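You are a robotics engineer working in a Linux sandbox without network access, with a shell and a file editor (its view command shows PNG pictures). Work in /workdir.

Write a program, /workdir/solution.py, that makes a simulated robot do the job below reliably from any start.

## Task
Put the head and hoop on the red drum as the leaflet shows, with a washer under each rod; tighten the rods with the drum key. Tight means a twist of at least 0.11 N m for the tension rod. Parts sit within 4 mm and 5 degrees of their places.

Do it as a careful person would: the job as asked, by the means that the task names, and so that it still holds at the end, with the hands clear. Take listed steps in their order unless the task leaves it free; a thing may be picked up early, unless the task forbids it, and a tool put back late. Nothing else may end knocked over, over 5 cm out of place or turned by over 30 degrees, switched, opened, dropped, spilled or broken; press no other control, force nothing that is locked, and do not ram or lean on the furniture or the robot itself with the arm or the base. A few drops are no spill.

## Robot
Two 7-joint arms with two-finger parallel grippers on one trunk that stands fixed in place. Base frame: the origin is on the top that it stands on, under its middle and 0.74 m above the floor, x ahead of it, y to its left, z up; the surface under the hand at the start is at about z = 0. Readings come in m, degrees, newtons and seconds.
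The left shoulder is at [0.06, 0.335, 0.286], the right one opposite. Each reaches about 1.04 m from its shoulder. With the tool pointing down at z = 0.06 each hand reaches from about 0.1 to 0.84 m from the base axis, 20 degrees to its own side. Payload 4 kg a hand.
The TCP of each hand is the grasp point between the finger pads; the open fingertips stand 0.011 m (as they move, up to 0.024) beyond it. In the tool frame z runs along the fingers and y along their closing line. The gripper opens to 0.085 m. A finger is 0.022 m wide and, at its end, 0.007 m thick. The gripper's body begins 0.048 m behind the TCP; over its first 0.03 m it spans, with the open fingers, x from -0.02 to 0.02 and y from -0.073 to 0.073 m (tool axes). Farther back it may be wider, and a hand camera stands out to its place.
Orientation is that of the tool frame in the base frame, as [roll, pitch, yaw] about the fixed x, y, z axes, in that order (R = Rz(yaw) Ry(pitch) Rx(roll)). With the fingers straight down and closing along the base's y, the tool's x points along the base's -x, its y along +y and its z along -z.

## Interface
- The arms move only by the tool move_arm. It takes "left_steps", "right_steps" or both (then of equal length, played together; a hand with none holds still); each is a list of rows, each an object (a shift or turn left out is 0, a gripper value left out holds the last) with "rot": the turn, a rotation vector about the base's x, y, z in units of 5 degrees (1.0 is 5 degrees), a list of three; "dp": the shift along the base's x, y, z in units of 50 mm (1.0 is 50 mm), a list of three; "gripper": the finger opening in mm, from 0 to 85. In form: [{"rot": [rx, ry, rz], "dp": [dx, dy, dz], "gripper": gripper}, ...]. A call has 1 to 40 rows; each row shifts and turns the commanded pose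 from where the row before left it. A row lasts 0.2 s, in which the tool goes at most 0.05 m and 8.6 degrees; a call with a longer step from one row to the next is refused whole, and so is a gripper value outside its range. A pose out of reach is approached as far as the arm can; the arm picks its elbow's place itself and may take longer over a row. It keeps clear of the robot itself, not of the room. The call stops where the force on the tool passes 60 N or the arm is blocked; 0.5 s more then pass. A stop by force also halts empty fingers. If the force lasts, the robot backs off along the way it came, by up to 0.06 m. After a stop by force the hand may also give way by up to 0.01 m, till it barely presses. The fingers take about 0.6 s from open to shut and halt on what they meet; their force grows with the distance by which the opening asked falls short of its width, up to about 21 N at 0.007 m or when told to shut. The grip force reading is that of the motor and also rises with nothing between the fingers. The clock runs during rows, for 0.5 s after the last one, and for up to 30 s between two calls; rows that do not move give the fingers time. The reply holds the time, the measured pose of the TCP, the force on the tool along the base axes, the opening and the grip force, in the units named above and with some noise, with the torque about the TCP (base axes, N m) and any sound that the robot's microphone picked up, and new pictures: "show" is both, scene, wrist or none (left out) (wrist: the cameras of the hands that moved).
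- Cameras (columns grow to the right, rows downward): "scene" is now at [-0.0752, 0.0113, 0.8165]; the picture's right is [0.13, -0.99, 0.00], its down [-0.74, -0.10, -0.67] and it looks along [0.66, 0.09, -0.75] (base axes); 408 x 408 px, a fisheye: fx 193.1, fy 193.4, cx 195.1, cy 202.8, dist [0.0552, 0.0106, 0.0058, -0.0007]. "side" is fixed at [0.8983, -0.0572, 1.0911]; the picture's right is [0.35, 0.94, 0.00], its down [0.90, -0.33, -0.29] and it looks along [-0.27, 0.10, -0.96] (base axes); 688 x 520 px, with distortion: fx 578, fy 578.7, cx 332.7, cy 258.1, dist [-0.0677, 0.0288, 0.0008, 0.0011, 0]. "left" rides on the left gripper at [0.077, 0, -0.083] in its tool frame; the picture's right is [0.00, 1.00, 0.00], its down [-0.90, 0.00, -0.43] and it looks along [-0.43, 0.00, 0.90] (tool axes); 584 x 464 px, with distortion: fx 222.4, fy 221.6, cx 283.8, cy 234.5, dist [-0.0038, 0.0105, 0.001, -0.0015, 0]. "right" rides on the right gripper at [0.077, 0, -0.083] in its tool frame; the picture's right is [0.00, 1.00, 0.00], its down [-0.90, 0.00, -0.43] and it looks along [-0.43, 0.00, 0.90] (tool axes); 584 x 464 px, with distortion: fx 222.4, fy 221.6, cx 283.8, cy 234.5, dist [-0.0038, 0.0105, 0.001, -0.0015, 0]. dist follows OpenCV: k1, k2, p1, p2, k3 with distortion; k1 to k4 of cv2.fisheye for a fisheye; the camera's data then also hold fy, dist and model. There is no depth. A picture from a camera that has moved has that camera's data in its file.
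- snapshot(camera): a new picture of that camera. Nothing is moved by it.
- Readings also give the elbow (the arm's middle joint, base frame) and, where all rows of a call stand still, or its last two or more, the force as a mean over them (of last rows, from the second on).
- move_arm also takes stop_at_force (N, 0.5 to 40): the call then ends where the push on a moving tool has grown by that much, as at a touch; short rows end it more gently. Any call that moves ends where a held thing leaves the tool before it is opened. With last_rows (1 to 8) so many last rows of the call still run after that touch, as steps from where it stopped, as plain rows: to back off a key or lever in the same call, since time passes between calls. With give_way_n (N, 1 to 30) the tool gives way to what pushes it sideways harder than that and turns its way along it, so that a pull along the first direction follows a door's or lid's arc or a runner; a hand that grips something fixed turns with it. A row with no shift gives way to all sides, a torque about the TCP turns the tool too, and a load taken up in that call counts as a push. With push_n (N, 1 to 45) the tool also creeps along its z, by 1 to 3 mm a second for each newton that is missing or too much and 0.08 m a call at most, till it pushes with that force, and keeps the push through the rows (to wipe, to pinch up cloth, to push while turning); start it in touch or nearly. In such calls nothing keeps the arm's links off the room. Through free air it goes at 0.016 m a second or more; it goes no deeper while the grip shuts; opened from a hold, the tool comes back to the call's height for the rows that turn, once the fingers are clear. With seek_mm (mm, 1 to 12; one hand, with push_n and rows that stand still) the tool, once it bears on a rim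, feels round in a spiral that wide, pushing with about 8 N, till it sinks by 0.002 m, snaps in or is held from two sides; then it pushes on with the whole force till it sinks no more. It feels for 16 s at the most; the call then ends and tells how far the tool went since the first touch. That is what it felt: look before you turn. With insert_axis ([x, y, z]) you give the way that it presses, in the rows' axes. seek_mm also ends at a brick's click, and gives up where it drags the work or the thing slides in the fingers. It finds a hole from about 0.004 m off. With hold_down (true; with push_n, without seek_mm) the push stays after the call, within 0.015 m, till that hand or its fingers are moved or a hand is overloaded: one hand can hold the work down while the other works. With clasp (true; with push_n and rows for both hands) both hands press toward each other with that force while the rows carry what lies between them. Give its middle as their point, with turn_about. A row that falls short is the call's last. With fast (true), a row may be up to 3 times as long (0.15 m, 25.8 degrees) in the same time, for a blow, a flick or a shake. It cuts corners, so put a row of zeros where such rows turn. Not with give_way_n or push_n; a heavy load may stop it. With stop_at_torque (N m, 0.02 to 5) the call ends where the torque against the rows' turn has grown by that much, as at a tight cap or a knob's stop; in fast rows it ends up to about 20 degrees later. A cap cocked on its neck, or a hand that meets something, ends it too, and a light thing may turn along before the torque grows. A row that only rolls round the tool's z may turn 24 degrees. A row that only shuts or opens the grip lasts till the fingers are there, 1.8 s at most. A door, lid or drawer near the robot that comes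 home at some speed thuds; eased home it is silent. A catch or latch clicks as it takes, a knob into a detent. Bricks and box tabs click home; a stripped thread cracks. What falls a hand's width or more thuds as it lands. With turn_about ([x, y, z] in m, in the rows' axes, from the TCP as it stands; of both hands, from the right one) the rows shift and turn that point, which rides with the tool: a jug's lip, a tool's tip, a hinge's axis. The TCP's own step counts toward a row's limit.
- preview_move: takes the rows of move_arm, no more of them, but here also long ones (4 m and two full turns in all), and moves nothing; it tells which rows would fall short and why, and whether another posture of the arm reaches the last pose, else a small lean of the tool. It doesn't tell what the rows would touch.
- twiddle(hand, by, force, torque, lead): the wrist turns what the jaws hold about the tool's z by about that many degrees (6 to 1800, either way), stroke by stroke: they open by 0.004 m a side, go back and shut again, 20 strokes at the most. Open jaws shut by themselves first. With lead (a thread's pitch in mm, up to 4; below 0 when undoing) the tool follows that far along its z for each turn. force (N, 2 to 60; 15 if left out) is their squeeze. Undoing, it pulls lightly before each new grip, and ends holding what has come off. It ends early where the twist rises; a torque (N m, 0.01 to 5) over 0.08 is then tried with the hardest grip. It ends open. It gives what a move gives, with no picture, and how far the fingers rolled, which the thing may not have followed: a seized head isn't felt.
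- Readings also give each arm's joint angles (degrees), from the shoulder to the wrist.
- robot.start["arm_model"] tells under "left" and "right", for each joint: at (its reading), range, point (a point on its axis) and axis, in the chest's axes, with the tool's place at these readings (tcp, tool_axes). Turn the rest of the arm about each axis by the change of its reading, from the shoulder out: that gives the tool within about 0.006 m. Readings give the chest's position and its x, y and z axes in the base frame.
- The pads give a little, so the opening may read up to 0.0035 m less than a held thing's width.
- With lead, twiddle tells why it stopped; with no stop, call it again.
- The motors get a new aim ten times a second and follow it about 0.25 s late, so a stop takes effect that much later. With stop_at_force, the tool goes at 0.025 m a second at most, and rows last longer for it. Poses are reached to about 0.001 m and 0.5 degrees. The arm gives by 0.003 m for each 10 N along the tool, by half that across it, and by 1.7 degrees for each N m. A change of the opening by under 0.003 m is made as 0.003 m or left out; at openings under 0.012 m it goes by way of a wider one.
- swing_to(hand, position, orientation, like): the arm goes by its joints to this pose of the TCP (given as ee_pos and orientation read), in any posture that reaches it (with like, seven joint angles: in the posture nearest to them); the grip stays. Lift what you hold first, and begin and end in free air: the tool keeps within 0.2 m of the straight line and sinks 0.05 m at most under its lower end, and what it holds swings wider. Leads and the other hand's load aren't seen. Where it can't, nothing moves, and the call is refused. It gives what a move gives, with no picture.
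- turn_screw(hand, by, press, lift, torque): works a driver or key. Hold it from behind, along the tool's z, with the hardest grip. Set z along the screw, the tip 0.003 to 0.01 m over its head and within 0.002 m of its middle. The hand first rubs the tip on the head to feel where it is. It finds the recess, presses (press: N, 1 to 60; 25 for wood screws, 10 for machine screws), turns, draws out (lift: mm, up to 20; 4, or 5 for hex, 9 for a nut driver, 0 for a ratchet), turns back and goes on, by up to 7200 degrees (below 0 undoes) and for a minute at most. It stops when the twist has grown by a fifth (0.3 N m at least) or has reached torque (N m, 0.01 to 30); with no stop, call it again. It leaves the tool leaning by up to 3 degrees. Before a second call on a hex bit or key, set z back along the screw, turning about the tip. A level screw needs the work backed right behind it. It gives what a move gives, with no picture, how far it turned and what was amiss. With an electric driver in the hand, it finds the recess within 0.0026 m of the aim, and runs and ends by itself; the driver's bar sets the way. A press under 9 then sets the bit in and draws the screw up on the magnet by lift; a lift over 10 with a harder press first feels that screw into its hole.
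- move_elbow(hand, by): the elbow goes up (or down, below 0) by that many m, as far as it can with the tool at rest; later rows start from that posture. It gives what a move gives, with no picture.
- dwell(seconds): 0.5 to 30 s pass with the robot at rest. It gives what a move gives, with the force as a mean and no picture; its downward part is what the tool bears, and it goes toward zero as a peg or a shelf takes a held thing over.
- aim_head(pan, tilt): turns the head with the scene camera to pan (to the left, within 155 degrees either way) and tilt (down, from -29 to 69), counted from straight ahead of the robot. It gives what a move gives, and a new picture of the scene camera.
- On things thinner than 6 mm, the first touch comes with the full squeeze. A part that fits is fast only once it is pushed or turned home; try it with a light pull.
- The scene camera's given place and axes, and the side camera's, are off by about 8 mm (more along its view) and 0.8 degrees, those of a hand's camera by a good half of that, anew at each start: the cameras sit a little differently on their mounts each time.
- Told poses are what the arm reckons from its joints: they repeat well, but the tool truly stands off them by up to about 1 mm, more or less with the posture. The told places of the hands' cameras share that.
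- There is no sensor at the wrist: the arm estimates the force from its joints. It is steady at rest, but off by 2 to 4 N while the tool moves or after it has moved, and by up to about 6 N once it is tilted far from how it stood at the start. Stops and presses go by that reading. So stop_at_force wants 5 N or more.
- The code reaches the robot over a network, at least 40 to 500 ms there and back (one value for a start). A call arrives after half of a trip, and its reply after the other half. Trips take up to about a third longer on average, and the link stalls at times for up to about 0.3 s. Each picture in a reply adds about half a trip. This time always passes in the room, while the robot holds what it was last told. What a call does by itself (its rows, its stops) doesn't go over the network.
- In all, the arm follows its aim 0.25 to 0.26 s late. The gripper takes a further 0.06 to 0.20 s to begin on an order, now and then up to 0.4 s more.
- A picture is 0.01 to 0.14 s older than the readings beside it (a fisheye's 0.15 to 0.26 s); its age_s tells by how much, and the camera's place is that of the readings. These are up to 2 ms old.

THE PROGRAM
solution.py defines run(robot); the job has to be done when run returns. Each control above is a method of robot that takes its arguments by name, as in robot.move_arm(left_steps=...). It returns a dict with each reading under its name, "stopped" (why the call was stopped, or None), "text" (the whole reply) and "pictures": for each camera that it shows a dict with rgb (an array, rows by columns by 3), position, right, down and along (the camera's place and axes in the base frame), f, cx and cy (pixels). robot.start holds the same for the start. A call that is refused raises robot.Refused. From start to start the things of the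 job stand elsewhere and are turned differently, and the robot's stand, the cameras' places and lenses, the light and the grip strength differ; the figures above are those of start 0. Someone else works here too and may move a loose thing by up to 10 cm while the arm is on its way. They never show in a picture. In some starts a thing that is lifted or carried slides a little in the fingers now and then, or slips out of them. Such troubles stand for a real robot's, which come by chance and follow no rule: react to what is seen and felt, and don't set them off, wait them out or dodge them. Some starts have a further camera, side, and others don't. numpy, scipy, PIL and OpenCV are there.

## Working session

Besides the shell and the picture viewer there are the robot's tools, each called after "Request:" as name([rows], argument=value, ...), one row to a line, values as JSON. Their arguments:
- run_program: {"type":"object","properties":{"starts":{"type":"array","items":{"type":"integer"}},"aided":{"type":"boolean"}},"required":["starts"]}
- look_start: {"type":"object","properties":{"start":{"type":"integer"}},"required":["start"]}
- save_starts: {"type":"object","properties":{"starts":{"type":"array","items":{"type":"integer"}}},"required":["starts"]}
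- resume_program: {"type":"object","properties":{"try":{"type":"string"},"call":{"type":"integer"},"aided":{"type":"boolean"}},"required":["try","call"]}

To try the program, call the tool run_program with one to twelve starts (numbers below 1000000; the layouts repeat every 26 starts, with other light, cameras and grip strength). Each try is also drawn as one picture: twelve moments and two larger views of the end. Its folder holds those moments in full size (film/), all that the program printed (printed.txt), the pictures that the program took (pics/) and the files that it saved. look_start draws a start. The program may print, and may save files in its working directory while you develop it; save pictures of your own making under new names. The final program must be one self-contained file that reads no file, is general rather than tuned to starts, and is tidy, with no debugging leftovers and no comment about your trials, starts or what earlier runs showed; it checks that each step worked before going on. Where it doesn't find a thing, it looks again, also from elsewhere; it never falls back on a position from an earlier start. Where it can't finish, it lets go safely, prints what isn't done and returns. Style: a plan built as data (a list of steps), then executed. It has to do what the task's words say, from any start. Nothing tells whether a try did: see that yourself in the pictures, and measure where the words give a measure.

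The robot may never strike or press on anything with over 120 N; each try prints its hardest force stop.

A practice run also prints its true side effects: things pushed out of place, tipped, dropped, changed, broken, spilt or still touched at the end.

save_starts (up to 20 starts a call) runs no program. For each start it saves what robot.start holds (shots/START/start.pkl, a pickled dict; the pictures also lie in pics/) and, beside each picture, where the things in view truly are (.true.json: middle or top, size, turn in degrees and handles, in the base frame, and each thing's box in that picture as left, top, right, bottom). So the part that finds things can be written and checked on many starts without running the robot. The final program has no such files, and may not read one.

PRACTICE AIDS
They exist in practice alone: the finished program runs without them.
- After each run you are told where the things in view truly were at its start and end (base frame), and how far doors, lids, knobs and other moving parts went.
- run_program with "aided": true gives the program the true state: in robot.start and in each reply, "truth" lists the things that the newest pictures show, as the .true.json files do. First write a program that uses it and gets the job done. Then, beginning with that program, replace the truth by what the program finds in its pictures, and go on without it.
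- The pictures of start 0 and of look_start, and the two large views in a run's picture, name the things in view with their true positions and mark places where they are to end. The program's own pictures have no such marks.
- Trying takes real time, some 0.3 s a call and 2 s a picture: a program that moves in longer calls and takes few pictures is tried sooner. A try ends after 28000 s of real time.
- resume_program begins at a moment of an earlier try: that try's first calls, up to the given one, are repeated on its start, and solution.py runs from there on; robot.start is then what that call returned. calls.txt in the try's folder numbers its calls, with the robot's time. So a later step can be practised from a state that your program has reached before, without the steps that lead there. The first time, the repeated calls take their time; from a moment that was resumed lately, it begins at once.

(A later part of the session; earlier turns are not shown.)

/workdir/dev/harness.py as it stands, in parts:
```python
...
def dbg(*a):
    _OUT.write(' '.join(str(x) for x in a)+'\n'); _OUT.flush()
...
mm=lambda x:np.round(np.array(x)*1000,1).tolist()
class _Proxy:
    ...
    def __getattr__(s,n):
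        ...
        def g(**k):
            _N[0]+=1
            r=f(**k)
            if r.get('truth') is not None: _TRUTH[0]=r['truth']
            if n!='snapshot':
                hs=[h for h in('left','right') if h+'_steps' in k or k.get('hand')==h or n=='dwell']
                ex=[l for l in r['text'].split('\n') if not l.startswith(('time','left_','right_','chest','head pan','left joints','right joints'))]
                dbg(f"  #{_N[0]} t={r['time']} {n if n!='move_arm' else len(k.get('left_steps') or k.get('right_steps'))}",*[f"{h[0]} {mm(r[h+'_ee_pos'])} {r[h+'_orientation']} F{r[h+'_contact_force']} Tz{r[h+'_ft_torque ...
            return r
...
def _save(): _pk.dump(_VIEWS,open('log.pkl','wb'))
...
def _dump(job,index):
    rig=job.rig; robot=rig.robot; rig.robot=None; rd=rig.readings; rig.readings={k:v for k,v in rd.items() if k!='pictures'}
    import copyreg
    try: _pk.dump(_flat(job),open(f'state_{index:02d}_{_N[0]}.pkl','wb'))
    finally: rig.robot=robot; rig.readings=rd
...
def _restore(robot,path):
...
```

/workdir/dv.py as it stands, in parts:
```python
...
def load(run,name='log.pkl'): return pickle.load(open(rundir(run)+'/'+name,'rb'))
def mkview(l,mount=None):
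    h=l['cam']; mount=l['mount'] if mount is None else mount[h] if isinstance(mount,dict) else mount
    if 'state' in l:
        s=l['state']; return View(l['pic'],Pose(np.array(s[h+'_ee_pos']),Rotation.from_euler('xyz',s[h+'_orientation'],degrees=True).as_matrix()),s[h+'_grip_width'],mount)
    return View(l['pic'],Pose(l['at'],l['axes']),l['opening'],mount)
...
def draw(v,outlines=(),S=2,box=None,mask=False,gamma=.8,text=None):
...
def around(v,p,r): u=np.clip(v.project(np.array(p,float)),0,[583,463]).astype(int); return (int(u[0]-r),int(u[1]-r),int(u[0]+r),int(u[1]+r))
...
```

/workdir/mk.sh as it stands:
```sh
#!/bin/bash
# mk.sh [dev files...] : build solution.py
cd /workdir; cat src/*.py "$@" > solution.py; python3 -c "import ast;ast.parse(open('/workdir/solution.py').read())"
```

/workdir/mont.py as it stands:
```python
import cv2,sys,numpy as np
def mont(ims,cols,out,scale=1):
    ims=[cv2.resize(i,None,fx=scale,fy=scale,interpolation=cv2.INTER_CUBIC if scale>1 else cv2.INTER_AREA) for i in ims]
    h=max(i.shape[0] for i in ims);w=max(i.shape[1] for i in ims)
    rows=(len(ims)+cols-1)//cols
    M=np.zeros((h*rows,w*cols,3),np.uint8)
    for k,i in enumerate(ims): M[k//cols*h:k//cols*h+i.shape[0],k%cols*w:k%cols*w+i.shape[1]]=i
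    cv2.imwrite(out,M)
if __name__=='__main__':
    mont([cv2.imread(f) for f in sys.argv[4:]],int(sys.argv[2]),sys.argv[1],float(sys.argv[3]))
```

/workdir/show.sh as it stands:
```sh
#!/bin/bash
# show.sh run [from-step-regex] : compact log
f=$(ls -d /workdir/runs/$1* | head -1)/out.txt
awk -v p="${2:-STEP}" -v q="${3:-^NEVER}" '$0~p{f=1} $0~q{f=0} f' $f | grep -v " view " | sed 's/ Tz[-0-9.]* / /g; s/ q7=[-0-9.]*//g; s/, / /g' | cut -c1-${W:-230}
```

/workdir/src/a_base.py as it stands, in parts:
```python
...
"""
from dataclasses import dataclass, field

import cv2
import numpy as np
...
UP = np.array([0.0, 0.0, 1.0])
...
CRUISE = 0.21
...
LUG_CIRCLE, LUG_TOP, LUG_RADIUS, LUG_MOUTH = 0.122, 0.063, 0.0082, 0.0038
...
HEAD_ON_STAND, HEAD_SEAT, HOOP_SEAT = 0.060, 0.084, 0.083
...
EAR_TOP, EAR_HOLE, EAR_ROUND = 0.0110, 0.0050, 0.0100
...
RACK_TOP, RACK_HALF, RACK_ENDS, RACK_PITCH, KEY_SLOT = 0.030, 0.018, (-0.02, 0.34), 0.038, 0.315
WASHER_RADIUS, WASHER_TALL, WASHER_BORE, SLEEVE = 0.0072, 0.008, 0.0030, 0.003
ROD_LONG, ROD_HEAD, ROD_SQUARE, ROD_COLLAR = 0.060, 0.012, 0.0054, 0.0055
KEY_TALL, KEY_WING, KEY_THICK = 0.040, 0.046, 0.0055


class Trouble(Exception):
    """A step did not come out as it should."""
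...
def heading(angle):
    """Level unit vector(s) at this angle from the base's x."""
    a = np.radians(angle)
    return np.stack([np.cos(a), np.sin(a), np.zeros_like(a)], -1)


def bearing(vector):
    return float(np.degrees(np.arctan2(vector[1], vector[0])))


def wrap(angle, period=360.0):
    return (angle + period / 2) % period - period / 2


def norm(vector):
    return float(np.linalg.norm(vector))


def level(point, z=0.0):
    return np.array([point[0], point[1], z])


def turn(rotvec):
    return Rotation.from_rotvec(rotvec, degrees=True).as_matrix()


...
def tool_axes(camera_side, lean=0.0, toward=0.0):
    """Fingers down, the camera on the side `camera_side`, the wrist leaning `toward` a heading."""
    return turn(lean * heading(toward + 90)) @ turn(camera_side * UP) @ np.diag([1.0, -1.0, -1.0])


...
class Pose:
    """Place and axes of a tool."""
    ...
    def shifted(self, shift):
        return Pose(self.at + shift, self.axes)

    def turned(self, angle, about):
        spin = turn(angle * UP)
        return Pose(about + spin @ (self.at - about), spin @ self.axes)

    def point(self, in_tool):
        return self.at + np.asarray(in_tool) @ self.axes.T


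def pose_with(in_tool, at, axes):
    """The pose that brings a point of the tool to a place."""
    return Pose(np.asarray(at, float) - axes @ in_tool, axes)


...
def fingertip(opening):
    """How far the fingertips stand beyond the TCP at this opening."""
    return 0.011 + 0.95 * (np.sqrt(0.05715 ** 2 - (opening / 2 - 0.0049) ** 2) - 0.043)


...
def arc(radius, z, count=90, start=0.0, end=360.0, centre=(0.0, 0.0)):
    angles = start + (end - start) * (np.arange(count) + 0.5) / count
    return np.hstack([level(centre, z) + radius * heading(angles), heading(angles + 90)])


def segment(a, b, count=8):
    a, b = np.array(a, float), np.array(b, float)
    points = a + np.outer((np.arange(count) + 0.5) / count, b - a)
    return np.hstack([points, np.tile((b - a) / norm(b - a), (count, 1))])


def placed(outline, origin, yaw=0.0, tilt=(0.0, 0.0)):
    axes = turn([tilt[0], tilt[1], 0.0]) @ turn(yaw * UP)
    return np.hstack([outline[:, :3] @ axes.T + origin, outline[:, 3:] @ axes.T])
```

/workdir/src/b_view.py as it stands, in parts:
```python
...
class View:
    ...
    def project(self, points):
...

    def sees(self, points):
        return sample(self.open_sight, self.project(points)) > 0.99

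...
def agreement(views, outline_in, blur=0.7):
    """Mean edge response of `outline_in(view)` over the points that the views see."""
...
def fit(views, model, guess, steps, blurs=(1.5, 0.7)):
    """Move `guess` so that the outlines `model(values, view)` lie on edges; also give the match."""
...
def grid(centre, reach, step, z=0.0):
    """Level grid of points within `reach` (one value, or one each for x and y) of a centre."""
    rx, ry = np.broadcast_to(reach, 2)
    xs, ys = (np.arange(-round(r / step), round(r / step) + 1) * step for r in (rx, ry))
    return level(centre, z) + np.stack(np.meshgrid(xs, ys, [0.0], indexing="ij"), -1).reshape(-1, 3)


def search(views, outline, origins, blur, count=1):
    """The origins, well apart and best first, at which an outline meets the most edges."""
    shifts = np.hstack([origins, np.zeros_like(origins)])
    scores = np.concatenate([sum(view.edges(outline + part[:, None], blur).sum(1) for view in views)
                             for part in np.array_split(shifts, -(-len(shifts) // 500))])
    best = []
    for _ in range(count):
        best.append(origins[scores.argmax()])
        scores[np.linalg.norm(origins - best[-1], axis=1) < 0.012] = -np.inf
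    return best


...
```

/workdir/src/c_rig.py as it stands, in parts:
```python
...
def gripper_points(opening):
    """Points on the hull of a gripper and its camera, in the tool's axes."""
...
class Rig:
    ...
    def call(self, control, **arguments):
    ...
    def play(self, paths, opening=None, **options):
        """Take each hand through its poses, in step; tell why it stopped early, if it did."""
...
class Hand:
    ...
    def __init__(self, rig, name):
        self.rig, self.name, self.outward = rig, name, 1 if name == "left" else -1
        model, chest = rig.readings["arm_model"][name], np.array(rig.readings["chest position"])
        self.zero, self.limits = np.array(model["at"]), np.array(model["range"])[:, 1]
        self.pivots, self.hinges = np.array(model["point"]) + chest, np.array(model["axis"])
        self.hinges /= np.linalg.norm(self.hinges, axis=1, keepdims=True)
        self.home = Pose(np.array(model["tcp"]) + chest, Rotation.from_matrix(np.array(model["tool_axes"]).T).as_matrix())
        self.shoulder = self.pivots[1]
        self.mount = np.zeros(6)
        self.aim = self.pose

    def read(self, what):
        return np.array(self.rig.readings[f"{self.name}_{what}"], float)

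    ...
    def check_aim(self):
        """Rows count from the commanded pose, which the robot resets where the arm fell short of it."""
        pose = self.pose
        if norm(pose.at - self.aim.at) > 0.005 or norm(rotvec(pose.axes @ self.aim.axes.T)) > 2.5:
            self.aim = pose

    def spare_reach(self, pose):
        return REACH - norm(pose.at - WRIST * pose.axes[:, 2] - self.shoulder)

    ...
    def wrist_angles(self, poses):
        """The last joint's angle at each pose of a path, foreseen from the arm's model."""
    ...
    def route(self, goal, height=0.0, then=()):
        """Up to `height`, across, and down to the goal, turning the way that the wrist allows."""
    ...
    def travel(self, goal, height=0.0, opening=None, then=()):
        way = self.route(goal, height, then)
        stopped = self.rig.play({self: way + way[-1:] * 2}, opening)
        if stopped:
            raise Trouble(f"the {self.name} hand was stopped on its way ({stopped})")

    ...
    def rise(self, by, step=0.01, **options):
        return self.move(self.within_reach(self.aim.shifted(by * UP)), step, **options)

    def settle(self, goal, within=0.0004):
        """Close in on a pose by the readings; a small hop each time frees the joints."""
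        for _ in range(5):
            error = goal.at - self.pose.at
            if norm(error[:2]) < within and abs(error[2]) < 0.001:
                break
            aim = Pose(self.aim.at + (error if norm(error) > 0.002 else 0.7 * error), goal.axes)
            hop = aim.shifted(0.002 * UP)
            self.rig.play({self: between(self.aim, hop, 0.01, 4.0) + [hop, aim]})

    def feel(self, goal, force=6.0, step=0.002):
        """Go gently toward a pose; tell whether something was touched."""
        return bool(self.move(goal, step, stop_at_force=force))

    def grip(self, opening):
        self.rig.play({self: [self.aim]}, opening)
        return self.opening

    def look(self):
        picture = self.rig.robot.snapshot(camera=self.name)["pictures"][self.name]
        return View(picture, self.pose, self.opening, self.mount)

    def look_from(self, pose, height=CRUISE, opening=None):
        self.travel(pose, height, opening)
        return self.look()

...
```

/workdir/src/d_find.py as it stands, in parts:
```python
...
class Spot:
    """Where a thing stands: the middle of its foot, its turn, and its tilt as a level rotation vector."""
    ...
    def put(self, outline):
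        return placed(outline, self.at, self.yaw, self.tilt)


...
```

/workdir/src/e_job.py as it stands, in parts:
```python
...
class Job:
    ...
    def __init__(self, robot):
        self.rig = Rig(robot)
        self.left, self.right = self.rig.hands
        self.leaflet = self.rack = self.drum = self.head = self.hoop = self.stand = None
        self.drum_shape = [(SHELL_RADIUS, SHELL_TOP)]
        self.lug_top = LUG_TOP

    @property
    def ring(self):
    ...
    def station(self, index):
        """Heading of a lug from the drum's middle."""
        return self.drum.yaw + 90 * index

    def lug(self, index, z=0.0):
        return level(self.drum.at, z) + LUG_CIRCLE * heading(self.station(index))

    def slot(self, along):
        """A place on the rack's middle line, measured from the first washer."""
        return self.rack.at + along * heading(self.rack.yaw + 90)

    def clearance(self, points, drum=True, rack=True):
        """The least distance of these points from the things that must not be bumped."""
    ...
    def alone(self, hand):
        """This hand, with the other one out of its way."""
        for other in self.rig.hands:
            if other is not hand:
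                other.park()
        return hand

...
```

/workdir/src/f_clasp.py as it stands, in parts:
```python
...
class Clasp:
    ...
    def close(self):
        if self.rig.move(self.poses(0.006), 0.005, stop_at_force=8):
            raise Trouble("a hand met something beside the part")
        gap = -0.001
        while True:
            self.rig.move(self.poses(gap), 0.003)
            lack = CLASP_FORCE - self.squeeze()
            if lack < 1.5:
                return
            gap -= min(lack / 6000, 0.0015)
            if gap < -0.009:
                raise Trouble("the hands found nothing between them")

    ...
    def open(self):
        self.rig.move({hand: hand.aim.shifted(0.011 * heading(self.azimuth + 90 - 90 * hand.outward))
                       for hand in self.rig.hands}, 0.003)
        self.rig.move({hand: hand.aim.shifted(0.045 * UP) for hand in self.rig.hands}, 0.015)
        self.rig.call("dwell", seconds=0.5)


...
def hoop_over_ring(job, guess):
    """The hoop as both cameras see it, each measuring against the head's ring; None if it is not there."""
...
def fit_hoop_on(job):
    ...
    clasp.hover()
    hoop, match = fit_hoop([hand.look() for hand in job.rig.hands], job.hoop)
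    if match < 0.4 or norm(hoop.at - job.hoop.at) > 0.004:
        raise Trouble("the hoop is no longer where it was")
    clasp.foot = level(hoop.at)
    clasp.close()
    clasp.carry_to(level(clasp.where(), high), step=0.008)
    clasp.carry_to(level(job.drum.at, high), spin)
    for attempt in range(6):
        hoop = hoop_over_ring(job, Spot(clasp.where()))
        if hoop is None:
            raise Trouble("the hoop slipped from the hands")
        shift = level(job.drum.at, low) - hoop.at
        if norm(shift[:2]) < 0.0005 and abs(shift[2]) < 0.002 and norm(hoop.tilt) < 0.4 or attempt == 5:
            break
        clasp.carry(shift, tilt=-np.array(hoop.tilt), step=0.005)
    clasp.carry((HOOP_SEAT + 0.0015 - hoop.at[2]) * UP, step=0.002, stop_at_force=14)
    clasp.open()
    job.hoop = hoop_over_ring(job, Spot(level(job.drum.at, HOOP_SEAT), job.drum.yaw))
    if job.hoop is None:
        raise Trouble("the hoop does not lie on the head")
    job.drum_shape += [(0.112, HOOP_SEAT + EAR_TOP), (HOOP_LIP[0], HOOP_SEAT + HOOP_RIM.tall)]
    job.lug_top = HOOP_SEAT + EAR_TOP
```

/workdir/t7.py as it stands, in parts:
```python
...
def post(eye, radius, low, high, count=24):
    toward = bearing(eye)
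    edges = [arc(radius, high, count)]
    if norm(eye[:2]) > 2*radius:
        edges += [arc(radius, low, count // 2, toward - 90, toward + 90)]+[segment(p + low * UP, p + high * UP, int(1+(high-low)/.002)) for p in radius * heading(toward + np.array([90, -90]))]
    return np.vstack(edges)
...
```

```bash
cd /workdir; python3 - <<'E'
import re
def sub(f,a,b,n=1):
    s=open(f).read(); assert a in s,(f,a); open(f,'w').write(s.replace(a,b,n))
sub('src/a_base.py','from dataclasses import dataclass, field\n','from dataclasses import dataclass\nfrom itertools import product\n')
sub('src/a_base.py','''WASHER_RADIUS, WASHER_TALL, WASHER_BORE, SLEEVE = 0.0072, 0.008, 0.0030, 0.003
ROD_LONG, ROD_HEAD, ROD_SQUARE, ROD_COLLAR = 0.060, 0.012, 0.0054, 0.0055
KEY_TALL, KEY_WING, KEY_THICK = 0.040, 0.046, 0.0055
''','''WASHER_RADIUS, WASHER_TALL, WASHER_BORE = 0.0071, 0.008, 0.0030
ROD_LONG, ROD_SQUARE, ROD_COLLAR, ROD_SEAT, ROD_PITCH = 0.060, 0.0051, (0.00545, 0.051), 0.060, 0.00106
KEY_TALL, KEY_WING, KEY_SOCKET = 0.040, (0.046, 0.007, 0.015), 0.008
EAR_SEAT = HOOP_SEAT + EAR_TOP
''')
sub('src/a_base.py','''def placed(outline,''','''def post(eye, radius, low, high):
    """The edges of an upright cylinder, as seen from `eye`."""
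    toward = bearing(eye)
    sides = [segment(foot + low * UP, foot + high * UP, int((high - low) / 0.0015))
             for foot in radius * heading(toward + np.array([90, -90]))]
    return np.vstack([arc(radius, high, 28), arc(radius, low, 14, toward - 90, toward + 90), *sides])


def block(eye, size, top, rounding):
    """The silhouette of an upright box with rounded edges, as seen from `eye`."""
    half, centre, edges = np.diag(np.array(size) / 2 - rounding), (top - size[2] / 2) * UP, []
    for k, s, t in product(range(3), (1, -1), (1, -1)):
        along, a, b = half[k], s * half[k - 1], t * half[k - 2]
        sight = eye - centre - a - b
        if (sight @ a) * (sight @ b) < 0:
            out = np.cross(along, sight)
            middle = centre + a + b + rounding * out / norm(out) * np.sign(out @ (a + b))
            edges.append(segment(middle - along, middle + along, 5 + int(size[k] / 0.004)))
    return np.vstack(edges)


def placed(outline,''')
sub('src/b_view.py','''    def sees(self, points):''','''    def hide(self, points):
        """Leave out the part of the picture that a thing with these corners covers."""
        cv2.fillConvexPoly(self.open_sight, cv2.convexHull(self.project(points).round().astype(np.int32)), 0)
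        self.tensors = {}
        return self

    def sees(self, points):''')
sub('src/b_view.py','''def search(views, outline, origins, blur, count=1):
    """The origins, well apart and best first, at which an outline meets the most edges."""''','''def search(views, outline, origins, blur, count=1):
    """The origins, well apart and best first, at which an outline meets the most edges."""''')
sub('src/c_rig.py','''        self.mount = np.zeros(6)
        self.aim = self.pose
''','''        self.mount, self.braced = np.zeros(6), False
        self.aim = self.pose
''')
sub('src/c_rig.py','''        pose = self.pose
        if norm(pose.at - self.aim.at) > 0.005 or''','''        pose = self.pose
        if norm(pose.at - self.aim.at) > (0.015 if self.braced else 0.005) or''')
sub('src/c_rig.py','''    def settle(self, goal, within=0.0004):
        """Close in on a pose by the readings; a small hop each time frees the joints."""
        for _ in range(5):
            error = goal.at - self.pose.at
''','''    def settle(self, goal, tip, within=0.0003):
        """Bring a point of the tool to its place by the readings; a small hop each time frees the joints."""
        for _ in range(5):
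            error = goal.point(tip) - self.pose.point(tip)
''')
sub('src/f_clasp.py','''        gap = -0.001
        while True:''','''        gap = -0.003
        self.job.left.braced = self.job.right.braced = True
        while True:''')
sub('src/f_clasp.py','if gap < -0.009:','if gap < -0.011:')
sub('src/f_clasp.py','''hand.aim.shifted(0.011 * heading(self.azimuth + 90 - 90 * hand.outward))
                       for hand in self.rig.hands}, 0.003)
''','''hand.aim.shifted(0.014 * heading(self.azimuth + 90 - 90 * hand.outward))
                       for hand in self.rig.hands}, 0.003)
        self.job.left.braced = self.job.right.braced = False
''')
sub('src/f_clasp.py','''    for attempt in range(6):''','''    for attempt in range(4):''')
sub('src/f_clasp.py','''norm(shift[:2]) < 0.0005 and abs(shift[2]) < 0.002 and norm(hoop.tilt) < 0.4 or attempt == 5:''','''norm(shift[:2]) < 0.0007 and abs(shift[2]) < 0.003 and norm(hoop.tilt) < 0.8 or attempt == 3:''')
sub('src/f_clasp.py','''    job.hoop = hoop_over_ring(job, Spot(level(job.drum.at, HOOP_SEAT), job.drum.yaw))
    if job.hoop is None:
        raise Trouble("the hoop does not lie on the head")
''','''    job.hoop = Spot(level(job.drum.at, HOOP_SEAT), job.drum.yaw)
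''')
sub('src/e_job.py','''        self.lug_top = LUG_TOP
''','''        self.lug_top = LUG_TOP
        self.washers, self.rods, self.key = {}, {}, None
''')
E
cat > src/g_small.py <<'E'


# ---------------------------------------------------------------- washers and rods

def washer_shape(eye):
    return np.vstack([post(eye, WASHER_RADIUS, 0.0, WASHER_TALL), arc(WASHER_BORE, WASHER_TALL - 0.001, 14)])


def rod_shape(eye):
    corners = ROD_SQUARE / np.sqrt(2) * heading(np.arange(45, 406, 90)) + ROD_LONG * UP
    return np.vstack([arc(*ROD_COLLAR, 28), *(segment(a, b, 4) for a, b in zip(corners, corners[1:]))])


def key_shape(eye):
    return block(eye, KEY_WING, KEY_TALL, 0.003)


def ear_shape(eye):
    """An ear from outside, about the middle of its hole's top."""
    sides = [segment((0.006, 0.0089 * s, -0.003), (-0.007, 0.0184 * s, -0.003), 10) for s in (1, -1)]
    return np.vstack([arc(0.0107, -0.003, 20, -58, 58), arc(0.0040, -0.0015, 20), *sides])


def lug_shape(eye):
    return np.vstack([post(eye, 0.008, -0.02, 0.0), arc(0.0028, -0.002, 16)])


def locate(view, shape, guess, reach=0.005, least=0.25):
    """A small thing near a guess and at its height; None if it is not there."""
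    outline = guess.put(shape(turn(-guess.yaw * UP) @ (view.eye - guess.at)))
    shift, = search([view], outline, grid((0.0, 0.0), reach, 0.0005), 1.0)
    shift, match = fit([view], lambda values, view: placed(outline, level(values)), shift[:2], (0.0005, 0.0005), (0.7,))
    return Spot(guess.at + level(shift), guess.yaw) if match > least else None


@dataclass
class Part:
    """A kind of small part, and how the fingers take it."""
    name: str
    shape: object
    slots: tuple  # its places along the rack
    foot: float  # the height of its foot there
    grip: float  # the height of the fingertips over its foot
    inset: float  # how far from the middle of the pads it is held
    lean: float
    opening: float
    width: float

    def pose(self, foot, side):
        tip = np.array([-self.inset, 0.0, fingertip(self.width)])
        return pose_with(tip, foot + self.grip * UP, tool_axes(side, self.lean, side + 180))


WASHER = Part("washer", washer_shape, tuple(RACK_PITCH * np.arange(4)), RACK_TOP, 0.0025, 0.0045, 10.0, 0.026, 0.0142)
ROD = Part("rod", rod_shape, tuple(RACK_PITCH * np.arange(4, 8)), 0.0, 0.0533, 0.003, 10.0, 0.020, 0.0053)
KEY = Part("key", key_shape, (KEY_SLOT,), RACK_TOP, 0.027, 0.0, 0.0, 0.024, 0.007)


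class Grasp:
    """A small part between the fingers of a hand."""

    def __init__(self, hand, part, foot):
        self.hand, self.part = hand, part
        self.tip = (foot - hand.pose.at) @ hand.pose.axes * (1, 0, 1)

    def pose(self, foot, side):
        return pose_with(self.tip, foot, self.part.pose(foot, side).axes)

    @property
    def foot(self):
        return self.hand.pose.point(self.tip)

    def check(self):
        if abs(self.hand.opening - self.part.width) > 0.002:
            raise Trouble(f"the {self.part.name} is no longer in the fingers")

    def aim_at(self, foot, side):
        self.hand.settle(self.pose(foot, side), self.tip)

    def lower(self, z, force=6.0, step=0.002):
        """Straight down until the part's foot is at this height or touches; give its height."""
        self.hand.feel(self.hand.aim.shifted((z - self.foot[2]) * UP), force, step)
        return self.foot[2]

    def let_go(self, rise=0.03):
        self.hand.grip(self.part.width + 0.011)
        self.hand.rise(rise)


def room(job, hand, part, foot, side, drum=True, rack=True):
    """How much clearance and reach a hand has to spare when it holds a part at a place."""
    pose = part.pose(foot, side)
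    body = gripper_points(part.opening)
    gap = job.clearance(pose.point(body[body[:, 2] < -0.01]), drum, rack)
    return min(gap, hand.spare_reach(pose.shifted(0.03 * UP)))


def take(job, hand, part, guess, side):
    """Pick a standing part up; None if it is not there."""
    hand.travel(part.pose(guess.at + 0.022 * UP, side), CRUISE, part.opening)
    found = locate(hand.look(), part.shape, Spot(guess.at, side))
    if found is None:
        return None
    pose = part.pose(found.at, side)
    hand.settle(pose.shifted(0.008 * UP), (found.at - pose.at) @ pose.axes)
    hand.feel(hand.aim.shifted((pose.at[2] - hand.pose.at[2]) * UP))
    hand.grip(0.0)
    grasp = Grasp(hand, part, found.at)
    grasp.check()
    return grasp


def fetch(job, part, index):
    """A part from the rack, in the hand that has the most room there and at the lug it is for."""
    foot = level(job.slot(part.slots[index]), part.foot)
    place = job.lug(index, EAR_SEAT if part is WASHER else EAR_SEAT + WASHER_TALL)

    def ease(hand, side):
        return (min(room(job, hand, part, foot, side), room(job, hand, part, place, job.station(index), drum=False), 0.025)
                - 0.00002 * abs(side) + 0.01 * hand.spare_reach(part.pose(foot, side)))
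    hand, side = max(product(job.rig.hands, job.rack.yaw + np.array([0, 90, -90])), key=lambda pair: ease(*pair))
    grasp = take(job, job.alone(hand), part, Spot(foot), side)
    if grasp is None:
        raise Trouble(f"no {part.name} was found")
    hand.rise(RACK_TOP + 0.012 - part.foot, 0.006)
    return grasp


def survey(job, hand, index):
    """A view of an ear and of the lug below it, from outside."""
    side = job.station(index)
    pose = Pose(job.lug(index, EAR_SEAT + 0.048) + 0.025 * heading(side), tool_axes(side, 10.0, side + 180))
    return hand.look_from(pose, CRUISE if norm(hand.aim.at - pose.at) > 0.06 else 0.0, 0.04)


def put_washer(job, index):
    side, grasp = job.station(index), fetch(job, WASHER, index)
    hand = grasp.hand
    view = hand.look_from(grasp.pose(job.lug(index, EAR_SEAT + 0.035), side))
    grasp.check()
    ear = locate(view, ear_shape, Spot(job.lug(index, EAR_SEAT), side), 0.008)
    if ear is None:
        raise Trouble("an ear of the hoop was not found")
    grasp.aim_at(ear.at + 0.008 * UP, side)
    grasp.lower(EAR_SEAT + 0.0005)
    grasp.let_go()
    view = survey(job, hand, index)
    washer = locate(view, washer_shape, ear, 0.004)
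    if washer is None:
        raise Trouble("a washer does not sit on its ear")
    job.washers[index] = washer


def put_rod(job, index):
    side, top = job.station(index), EAR_SEAT + WASHER_TALL
    grasp = fetch(job, ROD, index)
    hand = grasp.hand
    view = hand.look_from(grasp.pose(level(job.washers[index].at, top + 0.025), side))
    grasp.check()
    washer = locate(view, washer_shape, job.washers[index], 0.005)
    if washer is None:
        raise Trouble("a washer was not found on its ear")
    grasp.aim_at(level(washer.at, top + 0.005), side)
    if grasp.lower(ROD_SEAT - 0.001) > ROD_SEAT + 0.003:
        raise Trouble("a rod did not go into its lug")
    foot = level(grasp.foot, ROD_SEAT)
    grasp.let_go()
    job.rods[index] = locate(survey(job, hand, index), rod_shape, Spot(foot, side), 0.004)
E
cat >> dev/harness.py <<'E'
_locate0=locate
def locate(view,shape,guess,reach=0.005,least=0.25):
    r=_locate0(view,shape,guess,reach,-9)
    o=r.put(shape(turn(-r.yaw*UP)@(view.eye-r.at))); m=agreement([view],lambda v:o)
    d=r.at-guess.at
    dbg(f'   = {shape.__name__} {mm(r.at)} d(rad,tan)={mm([d@heading(guess.yaw),d@heading(guess.yaw+90)])} match {m:.2f} view {len(_VIEWS)-1}')
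    _VIEWS[-1].setdefault('fits',[]).append((shape.__name__,guess.at,guess.yaw,r.at,m))
    return r if m>least else None
def _small():
    T=_ROBOT[0].snapshot(camera='scene').get('truth') or []
    dbg('   TRUE',*[f"{t['name'].split()[-1]} {t['centre']} y{t['yaw']} t{t['tilt']};" for t in T if t['name'].startswith(('drum','sleeved','tension')) and not (abs(t['centre'][0]-.694)<.002 or abs(t['centre'][0]-.644)<.002 and t['centre'][2]<.06)])
E
cat > dev/s4.py <<'E'
def run(robot):
    robot=_ROBOT[0]=_Proxy(robot); job=_restore(robot,'/workdir/runs/021_start2/state_07*')
    try:
        for i,(f,k) in enumerate([(put_washer,k) for k in range(4)]+[(put_rod,k) for k in range(4)]):
            _TAG[0]=f.__name__; dbg('STEP',i+8,f.__name__,k); f(job,k); _small(); _dump(job,i+8)
    except Exception: dbg(_tb.format_exc()); _small()
    _save()
E
./mk.sh dev/harness.py dev/s4.py
```

```text
(no output)
```

Request:
resume_program(try="021_start2", call=141, aided=true)

```text
start 2: the program ran to its end; ended at 546 s after 153 calls; force stops 0; side effects: none; picture: runs/023_start2/film.png
truly, at the start (base frame, m): drum shell middle [0.515, -0.062, 0.05], turned -4.0 degrees; drum head middle [0.56, -0.295, 0.069], turned 90.0 degrees; drum hoop middle [0.538, 0.319, 0.015], turned 178.0 degrees; sleeved washer middle [0.694, -0.17, 0.033], turned 90.0 degrees; sleeved washer middle [0.694, -0.132, 0.033], turned 90.0 degrees; sleeved washer middle [0.694, -0.094, 0.033], turned 90.0 degrees; sleeved washer middle [0.694, -0.056, 0.033], turned 90.0 degrees; tension rod middle [0.694, -0.018, 0.03], turned 90.0 degrees; tension rod middle [0.694, 0.02, 0.03], turned 90.0 degrees; tension rod middle [0.694, 0.058, 0.03], turned 90.0 degrees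; tension rod middle [0.694, 0.096, 0.03], turned 90.0 degrees; leaflet middle [0.277, 0.101, 0.133], turned 88.0 degrees; drum key middle [0.694, 0.145, 0.05], turned -180.0 degrees
truly, at the end (base frame, m): drum shell middle [0.516, -0.063, 0.05], turned -4.0 degrees; drum head middle [0.516, -0.062, 0.093], turned 74.0 degrees; drum hoop middle [0.516, -0.062, 0.098], turned 176.0 degrees; sleeved washer middle [0.608, 0.017, 0.097], turned 118.0 degrees; sleeved washer middle [0.436, 0.03, 0.097], turned -139.0 degrees; sleeved washer middle [0.424, -0.142, 0.097], turned -63.0 degrees; sleeved washer middle [0.596, -0.155, 0.097], turned 129.0 degrees; tension rod middle [0.608, 0.017, 0.09], turned 131.0 degrees; tension rod middle [0.436, 0.03, 0.09], turned -139.0 degrees; tension rod middle [0.424, -0.143, 0.09], turned -49.0 degrees; tension rod middle [0.596, -0.155, 0.09], turned 42.0 degrees; microphone barrel middle [0.34, -0.63, 0.052], turned -90.0 degrees; drum key middle [0.694, 0.145, 0.05], turned -180.0 degrees; microphone body middle [0.37, -0.73, 0.024], turned -90.0 degrees; leaflet middle [0.277, 0.101, 0.133], turned 88.0 degrees
```

```bash
cd /workdir; grep -v "^  #" runs/023_start2/out.txt | sed 's/, / /g' | grep -v "TRUE" | cut -c1-200; ./show.sh 023 "STEP 8" "STEP 9"; ./show.sh 023 "STEP 12" "STEP 13"
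```

```text
STEP 8 put_washer 0
   = washer_shape [694.1 -169.8 30.0] d(rad,tan)=[-1.0 0.3] match 0.78 view 0
   = ear_shape [606.2 20.4 94.0] d(rad,tan)=[0.6 1.5] match 0.53 view 1
   = washer_shape [606.5 20.0 94.0] d(rad,tan)=[-0.0 -0.5] match 0.54 view 2
STEP 9 put_washer 1
   = washer_shape [694.3 -132.0 30.0] d(rad,tan)=[-0.8 0.1] match 0.77 view 3
   = ear_shape [434.5 29.9 94.0] d(rad,tan)=[0.3 -0.3] match 0.49 view 4
   = washer_shape [434.0 30.7 94.0] d(rad,tan)=[0.9 -0.1] match 0.54 view 5
STEP 10 put_washer 2
   = washer_shape [694.2 -93.7 30.0] d(rad,tan)=[-1.0 0.4] match 0.75 view 6
   = ear_shape [423.9 -141.8 94.0] d(rad,tan)=[-0.7 -0.7] match 0.45 view 7
   = washer_shape [425.0 -141.8 94.0] d(rad,tan)=[-0.8 0.7] match 0.51 view 8
STEP 11 put_washer 3
   = washer_shape [694.3 -55.8 30.0] d(rad,tan)=[-0.3 -0.8] match 0.75 view 9
   = ear_shape [594.3 -150.4 94.0] d(rad,tan)=[-3.4 0.6] match 0.38 view 10
   = washer_shape [596.5 -151.6 94.0] d(rad,tan)=[2.4 0.8] match 0.56 view 11
STEP 12 put_rod 0
   = rod_shape [693.1 -18.0 0.0] d(rad,tan)=[-2.1 0.1] match 0.43 view 12
   = washer_shape [607.3 20.2 94.0] d(rad,tan)=[0.7 -0.4] match 0.47 view 13
   = rod_shape [609.3 18.9 60.0] d(rad,tan)=[2.5 -0.5] match 0.55 view 14
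STEP 13 put_rod 1
   = rod_shape [694.3 22.4 0.0] d(rad,tan)=[-0.8 2.6] match 0.29 view 15
   = washer_shape [437.2 29.5 94.0] d(rad,tan)=[-3.0 -1.7] match 0.58 view 16
   = rod_shape [435.9 29.6 60.0] d(rad,tan)=[0.7 0.5] match 0.39 view 17
STEP 14 put_rod 2
   = rod_shape [695.0 60.0 0.0] d(rad,tan)=[-0.1 2.1] match 0.34 view 18
   = washer_shape [425.5 -141.6 94.0] d(rad,tan)=[-0.6 0.2] match 0.30 view 19
   = rod_shape [424.8 -141.9 60.0] d(rad,tan)=[0.8 -0.0] match 0.44 view 20
STEP 15 put_rod 3
   = rod_shape [695.3 98.0 0.0] d(rad,tan)=[0.1 2.1] match 0.37 view 21
   = washer_shape [597.2 -153.1 94.0] d(rad,tan)=[1.6 -0.4] match 0.46 view 22
   = rod_shape [598.7 -154.6 60.0] d(rad,tan)=[0.9 0.2] match 0.46 view 23
STEP 8 put_washer 0
  #142 t=255.7 16 l [449.8 421.1 280.4] [180.0 0.0 0.0] F[1.5 -1.9 0.7] w40.5 
  #143 t=261.6 25 r [694.8 -171.4 79.5] [-180.0 -10.0 0.2] F[-0.3 1.7 0.5] w25.6 
  #145 t=263.9 4 r [694.4 -169.5 65.1] [-180.0 -10.0 0.3] F[0.7 -0.8 1.4] w25.6 
  #146 t=265.5 4 r [694.3 -169.9 57.4] [-180.0 -10.0 0.3] F[0.3 -2.0 2.4] w25.6 
  #147 t=267.0 1 r [694.2 -169.9 57.4] [180.0 -10.0 0.2] F[0.3 -2.1 2.5] w14.1 
  #148 t=268.3 2 r [694.2 -169.8 69.4] [180.0 -10.1 0.2] F[1.8 -0.9 -2.4] w14.1 
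  #149 t=272.8 18 r [605.8 17.3 156.5] [-179.7 -10.0 41.5] F[-0.3 -2.0 -0.4] w14.1 
  #151 t=275.4 5 r [606.5 20.3 128.9] [-179.7 -9.9 41.5] F[-0.5 -1.0 1.4] w14.1 
  #152 t=277.1 4 r [606.6 20.5 121.9] [-179.7 -10.0 41.5] F[0.2 -1.4 2.0] w14.1 
  #153 t=278.3 1 r [606.6 20.4 121.9] [-179.7 -9.9 41.5] F[0.1 -1.5 1.9] w25.3 
  #154 t=279.8 3 r [606.8 20.8 152.5] [-179.7 -10.0 41.5] F[1.2 -0.4 -2.1] w25.3 
  #155 t=281.3 3 r [624.2 34.1 141.8] [180.0 -9.9 41.6] F[0.8 -1.2 -2.3] w40.1 
   TRUE shell [0.515 -0.062 0.05] y-4.0 t0; head [0.515 -0.061 0.093] y75.0 t0; hoop [0.515 -0.06 0.098] y177.0 t0; washer [0.607 0.02 0.097] y131.0 t0;
STEP 12 put_rod 0
  #217 t=392.9 19 r [693.6 -19.1 100.1] [180.0 -10.0 0.0] F[-0.2 -1.0 -1.5] w19.9 
  #219 t=395.1 4 r [691.5 -17.8 85.1] [180.0 -10.0 0.0] F[-0.1 0.2 0.2] w19.9 
  #220 t=396.6 3 r [692.1 -17.7 85.8] [180.0 -10.0 0.0] F[0.3 0.3 0.2] w19.9 
  #221 t=398.0 3 r [692.0 -17.7 86.3] [180.0 -10.0 0.0] F[2.4 0.3 0.4] w19.9 
  #222 t=399.5 3 r [691.7 -17.9 85.5] [180.0 -10.0 0.0] F[0.8 0.6 2.2] w19.9 
  #223 t=401.1 4 r [691.5 -18.0 78.6] [180.0 -10.0 0.0] F[0.7 -0.7 2.7] w19.9 
  #224 t=402.6 1 r [691.4 -18.0 78.5] [180.0 -10.0 0.0] F[0.6 -0.5 2.9] w5.1 
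  #225 t=404.9 7 r [691.6 -18.1 120.6] [180.0 -10.0 0.0] F[0.6 -0.9 -1.7] w5.1 
  #226 t=408.6 14 r [604.3 18.6 205.6] [179.8 -9.9 41.3] F[-0.5 -2.8 0.8] w5.1 
  #228 t=410.8 4 r [606.4 19.5 185.6] [179.8 -9.9 41.3] F[-0.3 -2.7 0.7] w5.1 
  #229 t=412.3 3 r [606.3 19.5 185.7] [179.8 -9.9 41.3] F[-0.2 -2.4 -1.0] w5.1 
  #230 t=413.9 3 r [605.8 19.3 185.1] [179.9 -9.9 41.3] F[0.8 -0.2 -1.1] w5.1 
  #231 t=419.8 24 r [605.8 17.0 138.3] [179.7 -9.8 41.1] F[1.0 -2.9 -1.0] w5.1 >> stopped in row 24 (right hand): the force on the tool changed by as much as was asked; the commanded pose now 
  #232 t=421.1 1 r [605.4 19.5 140.0] [180.0 -10.2 41.5] F[1.3 -1.4 -1.1] w16.0 
  #233 t=422.5 3 r [605.3 19.0 169.6] [179.9 -10.2 41.5] F[0.7 0.5 -0.1] w16.0 
  #234 t=424.0 3 r [625.2 37.3 143.1] [-179.7 -10.2 41.8] F[-0.7 -2.3 -0.6] w40.1 
   TRUE shell [0.517 -0.062 0.05] y-4.0 t0; head [0.517 -0.061 0.093] y75.0 t0; hoop [0.517 -0.062 0.098] y176.0 t0; washer [0.609 0.018 0.097] y115.0 t0; washer [0.436 0.03 0.097] y-140.0 t0; washer [0.424 -0.142 0.097] y-52.0 t0
```

```bash
cd /workdir; cat > src/h_key.py <<'E'


# ---------------------------------------------------------------- the key

KEY_CLEAR, KEY_SLACK = 0.058, 4.0


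@dataclass
class Rod:
    """A rod in its lug: its foot, the heading of its head's flats, and how far it has been turned in."""
    at: np.ndarray
    yaw: float
    turned: float = 0.0

    @property
    def socket(self):
        """Where the key's foot is when it is on this rod."""
        return self.at + (ROD_LONG - KEY_SOCKET) * UP


def stroke(pose, angle):
    count = int(np.ceil(abs(angle) / 23))
    return [pose.turned(angle * k / count, pose.at) for k in range(1, count + 1)]


def best_side(hand, foot, sides):
    """The heading of the key's wing from which the wrist has the most room for a half turn."""
    def strain(side):
        pose = KEY.pose(foot + 0.035 * UP, side)
        way = hand.route(pose, CRUISE, stroke(pose, -180))
        return max(abs(hand.wrist_angles(way + stroke(pose, -180))).max(), 150) + 0.2 * len(way)
    return min(sides, key=strain)


def key_onto(job, grasp, index):
    hand, rod = grasp.hand, job.rods[index]
    side = best_side(hand, rod.socket, rod.yaw + 90 * np.arange(4))
    hover = grasp.pose(rod.socket + 0.04 * UP, side)
    hand.travel(hover, CRUISE, then=stroke(hover, -180))
    grasp.check()
    found = locate(hand.look(), rod_shape, Spot(rod.at, side))
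    if found is None:
        raise Trouble("a rod was not found in its lug")
    rod.at = found.at
    grasp.aim_at(rod.socket + (KEY_SOCKET + 0.003) * UP, side)
    if grasp.lower(rod.socket[2] + 0.001) > rod.socket[2] + 0.004:
        raise Trouble("the key did not go on a rod")


def turn_key(grasp, rod, angle, **options):
    hand, before = grasp.hand, grasp.hand.pose.side
    way = stroke(hand.aim, -angle)
    stopped = hand.rig.play({hand: way + way[-1:]}, **options)
    done = wrap(before - hand.pose.side - angle / 2) + angle / 2
    rod.turned, rod.yaw, rod.at = rod.turned + done, hand.pose.side + KEY_SLACK, rod.at - ROD_PITCH * done / 360 * UP
    return stopped


def regrip(grasp, rod):
    hand = grasp.hand
    hand.grip(KEY_CLEAR)
    way = stroke(hand.aim, 180)
    hand.rig.play({hand: way + [way[-1].shifted((rod.socket[2] + 0.001 - grasp.foot[2]) * UP)]})
    hand.grip(0.0)
    grasp.check()
E
sed -i 's/    job.rods\[index\] = locate(survey(job, hand, index), rod_shape, Spot(foot, side), 0.004)/    found = locate(survey(job, hand, index), rod_shape, Spot(foot, side), 0.004)\n    job.rods[index] = Rod(found.at, side)/' src/g_small.py
cat > dev/s5.py <<'E'
def tz(job,hand,sec=1.0):
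    job.rig.call('dwell',seconds=sec); return float(hand.read('ft_torque')[2])
def run(robot):
    robot=_ROBOT[0]=_Proxy(robot); job=_restore(robot,'/workdir/runs/023_start2/state_15*')
    job.rods={k:Rod(s.at,s.yaw) for k,s in job.rods.items()}
    try:
        h=job.alone(job.left)
        g=take(job,h,KEY,Spot(level(job.slot(KEY_SLOT),RACK_TOP)),0.0); h.rise(.02,.005); _small()
        for k in range(4):
            dbg('STEP',k,h.spare_reach(KEY.pose(job.rods[k].socket,0)))
            key_onto(job,g,k); r=job.rods[k]
            for n in range(9):
                turn_key(g,r,180); dbg('   turned',k,r.turned,tz(job,h,.5),h.read('contact_force'))
                if n<8: regrip(g,r)
            _small(); h.rise(.02,.005)
        job.tip=g.tip; _dump(job,16)
    except Exception: dbg(_tb.format_exc()); _small()
    _save()
E
./mk.sh dev/harness.py dev/s5.py; tail -2 runs/023_start2/calls.txt; ls runs/023_start2/state_15*
```

```text
293 545.3 s snapshot
294 545.9 s snapshot
runs/023_start2/state_15_294.pkl
```

Request:
resume_program(try="023_start2", call=294, aided=true)

```text
start 2: the program ran to its end; ended at 575 s after 17 calls; force stops 0; side effects: drum key is still touched; picture: runs/024_start2/film.png
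truly, at the start (base frame, m): drum shell middle [0.515, -0.062, 0.05], turned -4.0 degrees; drum head middle [0.56, -0.295, 0.069], turned 90.0 degrees; drum hoop middle [0.538, 0.319, 0.015], turned 178.0 degrees; sleeved washer middle [0.694, -0.17, 0.033], turned 90.0 degrees; sleeved washer middle [0.694, -0.132, 0.033], turned 90.0 degrees; sleeved washer middle [0.694, -0.094, 0.033], turned 90.0 degrees; sleeved washer middle [0.694, -0.056, 0.033], turned 90.0 degrees; tension rod middle [0.694, -0.018, 0.03], turned 90.0 degrees; tension rod middle [0.694, 0.02, 0.03], turned 90.0 degrees; tension rod middle [0.694, 0.058, 0.03], turned 90.0 degrees; tension rod middle [0.694, 0.096, 0.03], turned 90.0 degrees; leaflet middle [0.277, 0.101, 0.133], turned 88.0 degrees; drum key middle [0.694, 0.145, 0.05], turned -180.0 degrees
truly, at the end (base frame, m): drum shell middle [0.516, -0.063, 0.05], turned -4.0 degrees; drum head middle [0.516, -0.062, 0.093], turned 74.0 degrees; drum hoop middle [0.516, -0.062, 0.098], turned 176.0 degrees; sleeved washer middle [0.608, 0.017, 0.097], turned 118.0 degrees; sleeved washer middle [0.436, 0.03, 0.097], turned -139.0 degrees; sleeved washer middle [0.424, -0.142, 0.097], turned -63.0 degrees; sleeved washer middle [0.596, -0.155, 0.097], turned 129.0 degrees; tension rod middle [0.608, 0.017, 0.09], turned 131.0 degrees; tension rod middle [0.436, 0.03, 0.09], turned -139.0 degrees; tension rod middle [0.424, -0.143, 0.09], turned -49.0 degrees; tension rod middle [0.596, -0.155, 0.09], turned 42.0 degrees; drum key middle [0.609, 0.017, 0.138], turned -139.0 degrees; microphone barrel middle [0.34, -0.63, 0.052], turned -90.0 degrees; leaflet middle [0.277, 0.101, 0.133], turned 88.0 degrees; microphone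 body middle [0.37, -0.73, 0.024], turned -90.0 degrees
```

```bash
cd /workdir; W=330 ./show.sh 024 "." | cut -c1-330; python3 - <<'E'
from dv import *
L=load('024'); ims=[]
for l in L:
    v=mkview(l)
    for n,g,yaw,r,m in l['fits']:
        o=Spot(r,yaw).put(globals()[n](turn(-yaw*UP)@(v.eye-r)))
        ims+=[draw(v,oo,5,around(v,o[:,:3].mean(0),45),gamma=.7) for oo in([],[o])]
mont(ims,4,'v/a.png',.8)
E
```

```text
  #295 t=551.1 21 l [694.7 145.1 103.4] [179.9 -0.1 0.0] F[1.7 -2.5 1.2] w23.9 
  #297 t=553.4 4 l [694.8 147.1 89.6] [179.9 -0.1 0.0] F[2.2 -1.3 1.2] w23.9 
  #298 t=554.9 3 l [694.7 146.0 89.4] [179.9 -0.1 0.0] F[2.7 -1.3 0.8] w23.9 
  #299 t=556.4 3 l [694.4 147.2 89.7] [179.9 -0.1 0.0] F[2.7 -1.0 0.0] w23.9 
  #300 t=557.9 3 l [694.3 147.0 89.2] [179.9 -0.1 0.0] F[2.1 -1.4 -0.3] w23.9 
  #301 t=559.3 3 l [694.3 146.8 89.4] [179.9 -0.1 0.0] F[2.0 -2.2 0.4] w23.9 
  #302 t=561.0 4 l [694.2 146.6 80.8] [179.9 -0.1 0.0] F[1.7 -1.3 1.1] w23.9 
  #303 t=562.2 1 l [694.0 146.8 81.4] [179.9 -0.1 0.0] F[1.7 -1.4 1.5] w6.8 
  #304 t=564.0 5 l [694.2 146.1 101.5] [179.9 -0.1 0.0] F[2.0 -1.7 -0.4] w6.8 
   TRUE shell [0.516 -0.063 0.05] y-4.0 t0; head [0.516 -0.062 0.093] y74.0 t0; hoop [0.516 -0.062 0.098] y176.0 t0; washer [0.608 0.017 0.097] y118.0 t0; washer [0.436 0.03 0.097] y-139.0 t0; washer [0.424 -0.142 0.097] y-63.0 t0; washer [0.596 -0.155 0.097] y129.0 t0; rod [0.608 0.017 0.09] y131.0 t0; rod [0.436 0.03 0.09] y-1
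STEP 0 0.06769859418155477
  #306 t=568.6 15 l [608.4 18.7 203.6] [-180.0 -0.4 41.5] F[2.1 -1.1 1.4] w6.8 
  #308 t=571.3 5 l [609.4 18.4 174.6] [-180.0 -0.4 41.5] F[1.9 -2.3 -0.4] w6.8 
  #309 t=572.7 3 l [609.5 18.3 174.1] [-180.0 -0.4 41.5] F[1.4 -2.4 0.7] w6.8 
  #310 t=574.7 5 l [609.1 18.1 169.3] [-180.0 -0.3 41.5] F[1.6 -2.1 -0.1] w6.8 >> stopped in row 5 (left hand): the force on the tool changed by as much as was asked; the commanded pose now li
Traceback (most recent call last):
  File "solution.py" line 1306 in run
    key_onto(job,g,k); r=job.rods[k]
    ~~~~~~~~^^^^^^^^^
  File "solution.py" line 1192 in key_onto
    raise Trouble("the key did not go on a rod")
<run_path>.Trouble: the key did not go on a rod

   TRUE shell [0.516 -0.063 0.05] y-4.0 t0; head [0.516 -0.062 0.093] y74.0 t0; hoop [0.516 -0.062 0.098] y176.0 t0; washer [0.608 0.017 0.097] y118.0 t0; washer [0.436 0.03 0.097] y-139.0 t0; washer [0.424 -0.142 0.097] y-63.0 t0; washer [0.596 -0.155 0.097] y129.0 t0; rod [0.608 0.017 0.09] y131.0 t0; rod [0.436 0.03 0.09] y-1
```

```bash
cd /workdir; grep "   = " runs/024_start2/out.txt; grep "#310" runs/024_start2/out.txt | cut -c100-
```

```text
   = key_shape [694.5, 146.6, 30.0] d(rad,tan)=[-0.6, 1.7] match 0.42 view 0
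   = rod_shape [610.1, 18.6, 60.0] d(rad,tan)=[0.4, -0.7] match 0.46 view 1
4 >> stopped in row 5 (left hand): the force on the tool changed by as much as was asked; the commanded pose now li
```

View /workdir/v/a.png

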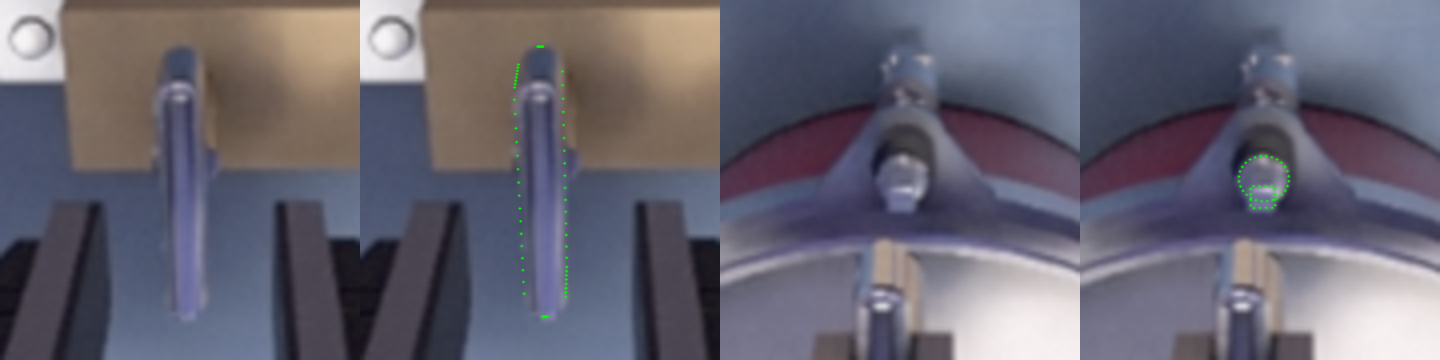

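```bash
cd /workdir; sed -i 's/e\[:110\] for e in ex/e[:_W[0]] for e in ex/; s/_N=\[0\];/_N=[0]; _W=[110];/' dev/harness.py; cat > dev/s6.py <<'E'
def run(robot):
    robot=_ROBOT[0]=_Proxy(robot); job=_restore(robot,'/workdir/runs/023_start2/state_15*'); _W[0]=400
    job.rods={k:Rod(s.at,s.yaw) for k,s in job.rods.items()}
    try:
        h=job.left; h.aim=h.pose; g=Grasp(h,KEY,h.pose.at); g.tip=np.array([0.0005,0,.0514]); side=41.5
        c=np.array([.6101,.0186,.112])
        for dr,dt in ((-.8,0),(-1.6,0),(-.8,.8),(-.8,-.8),(-2.4,0),(0,0)):
            h.rise(.123-g.foot[2],.005)
            g.aim_at(c+dr/1e3*heading(side)+dt/1e3*heading(side+90)+.011*UP,side); p=g.foot-c
            z=g.lower(.113); dbg('RES',dr,dt,mm([p@heading(side),p@heading(side+90)]),mm(z)); _small()
        for dr,dt in ((.5,0),(-.8,1.5),(-2.5,0)):
            h.rise(.123-g.foot[2],.005)
            g.aim_at(c+dr/1e3*heading(side)+dt/1e3*heading(side+90)+.0095*UP,side)
            job.rig.play({h:[h.aim]*3},push_n=8,seek_mm=2.5); h.aim=h.pose; p=g.foot-c
            dbg('RES seek',dr,dt,mm([p@heading(side),p@heading(side+90)]),mm(g.foot[2])); _small()
    except Exception: dbg(_tb.format_exc()); _small()
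    _save()
E
./mk.sh dev/harness.py dev/s6.py
```

```text
(no output)
```

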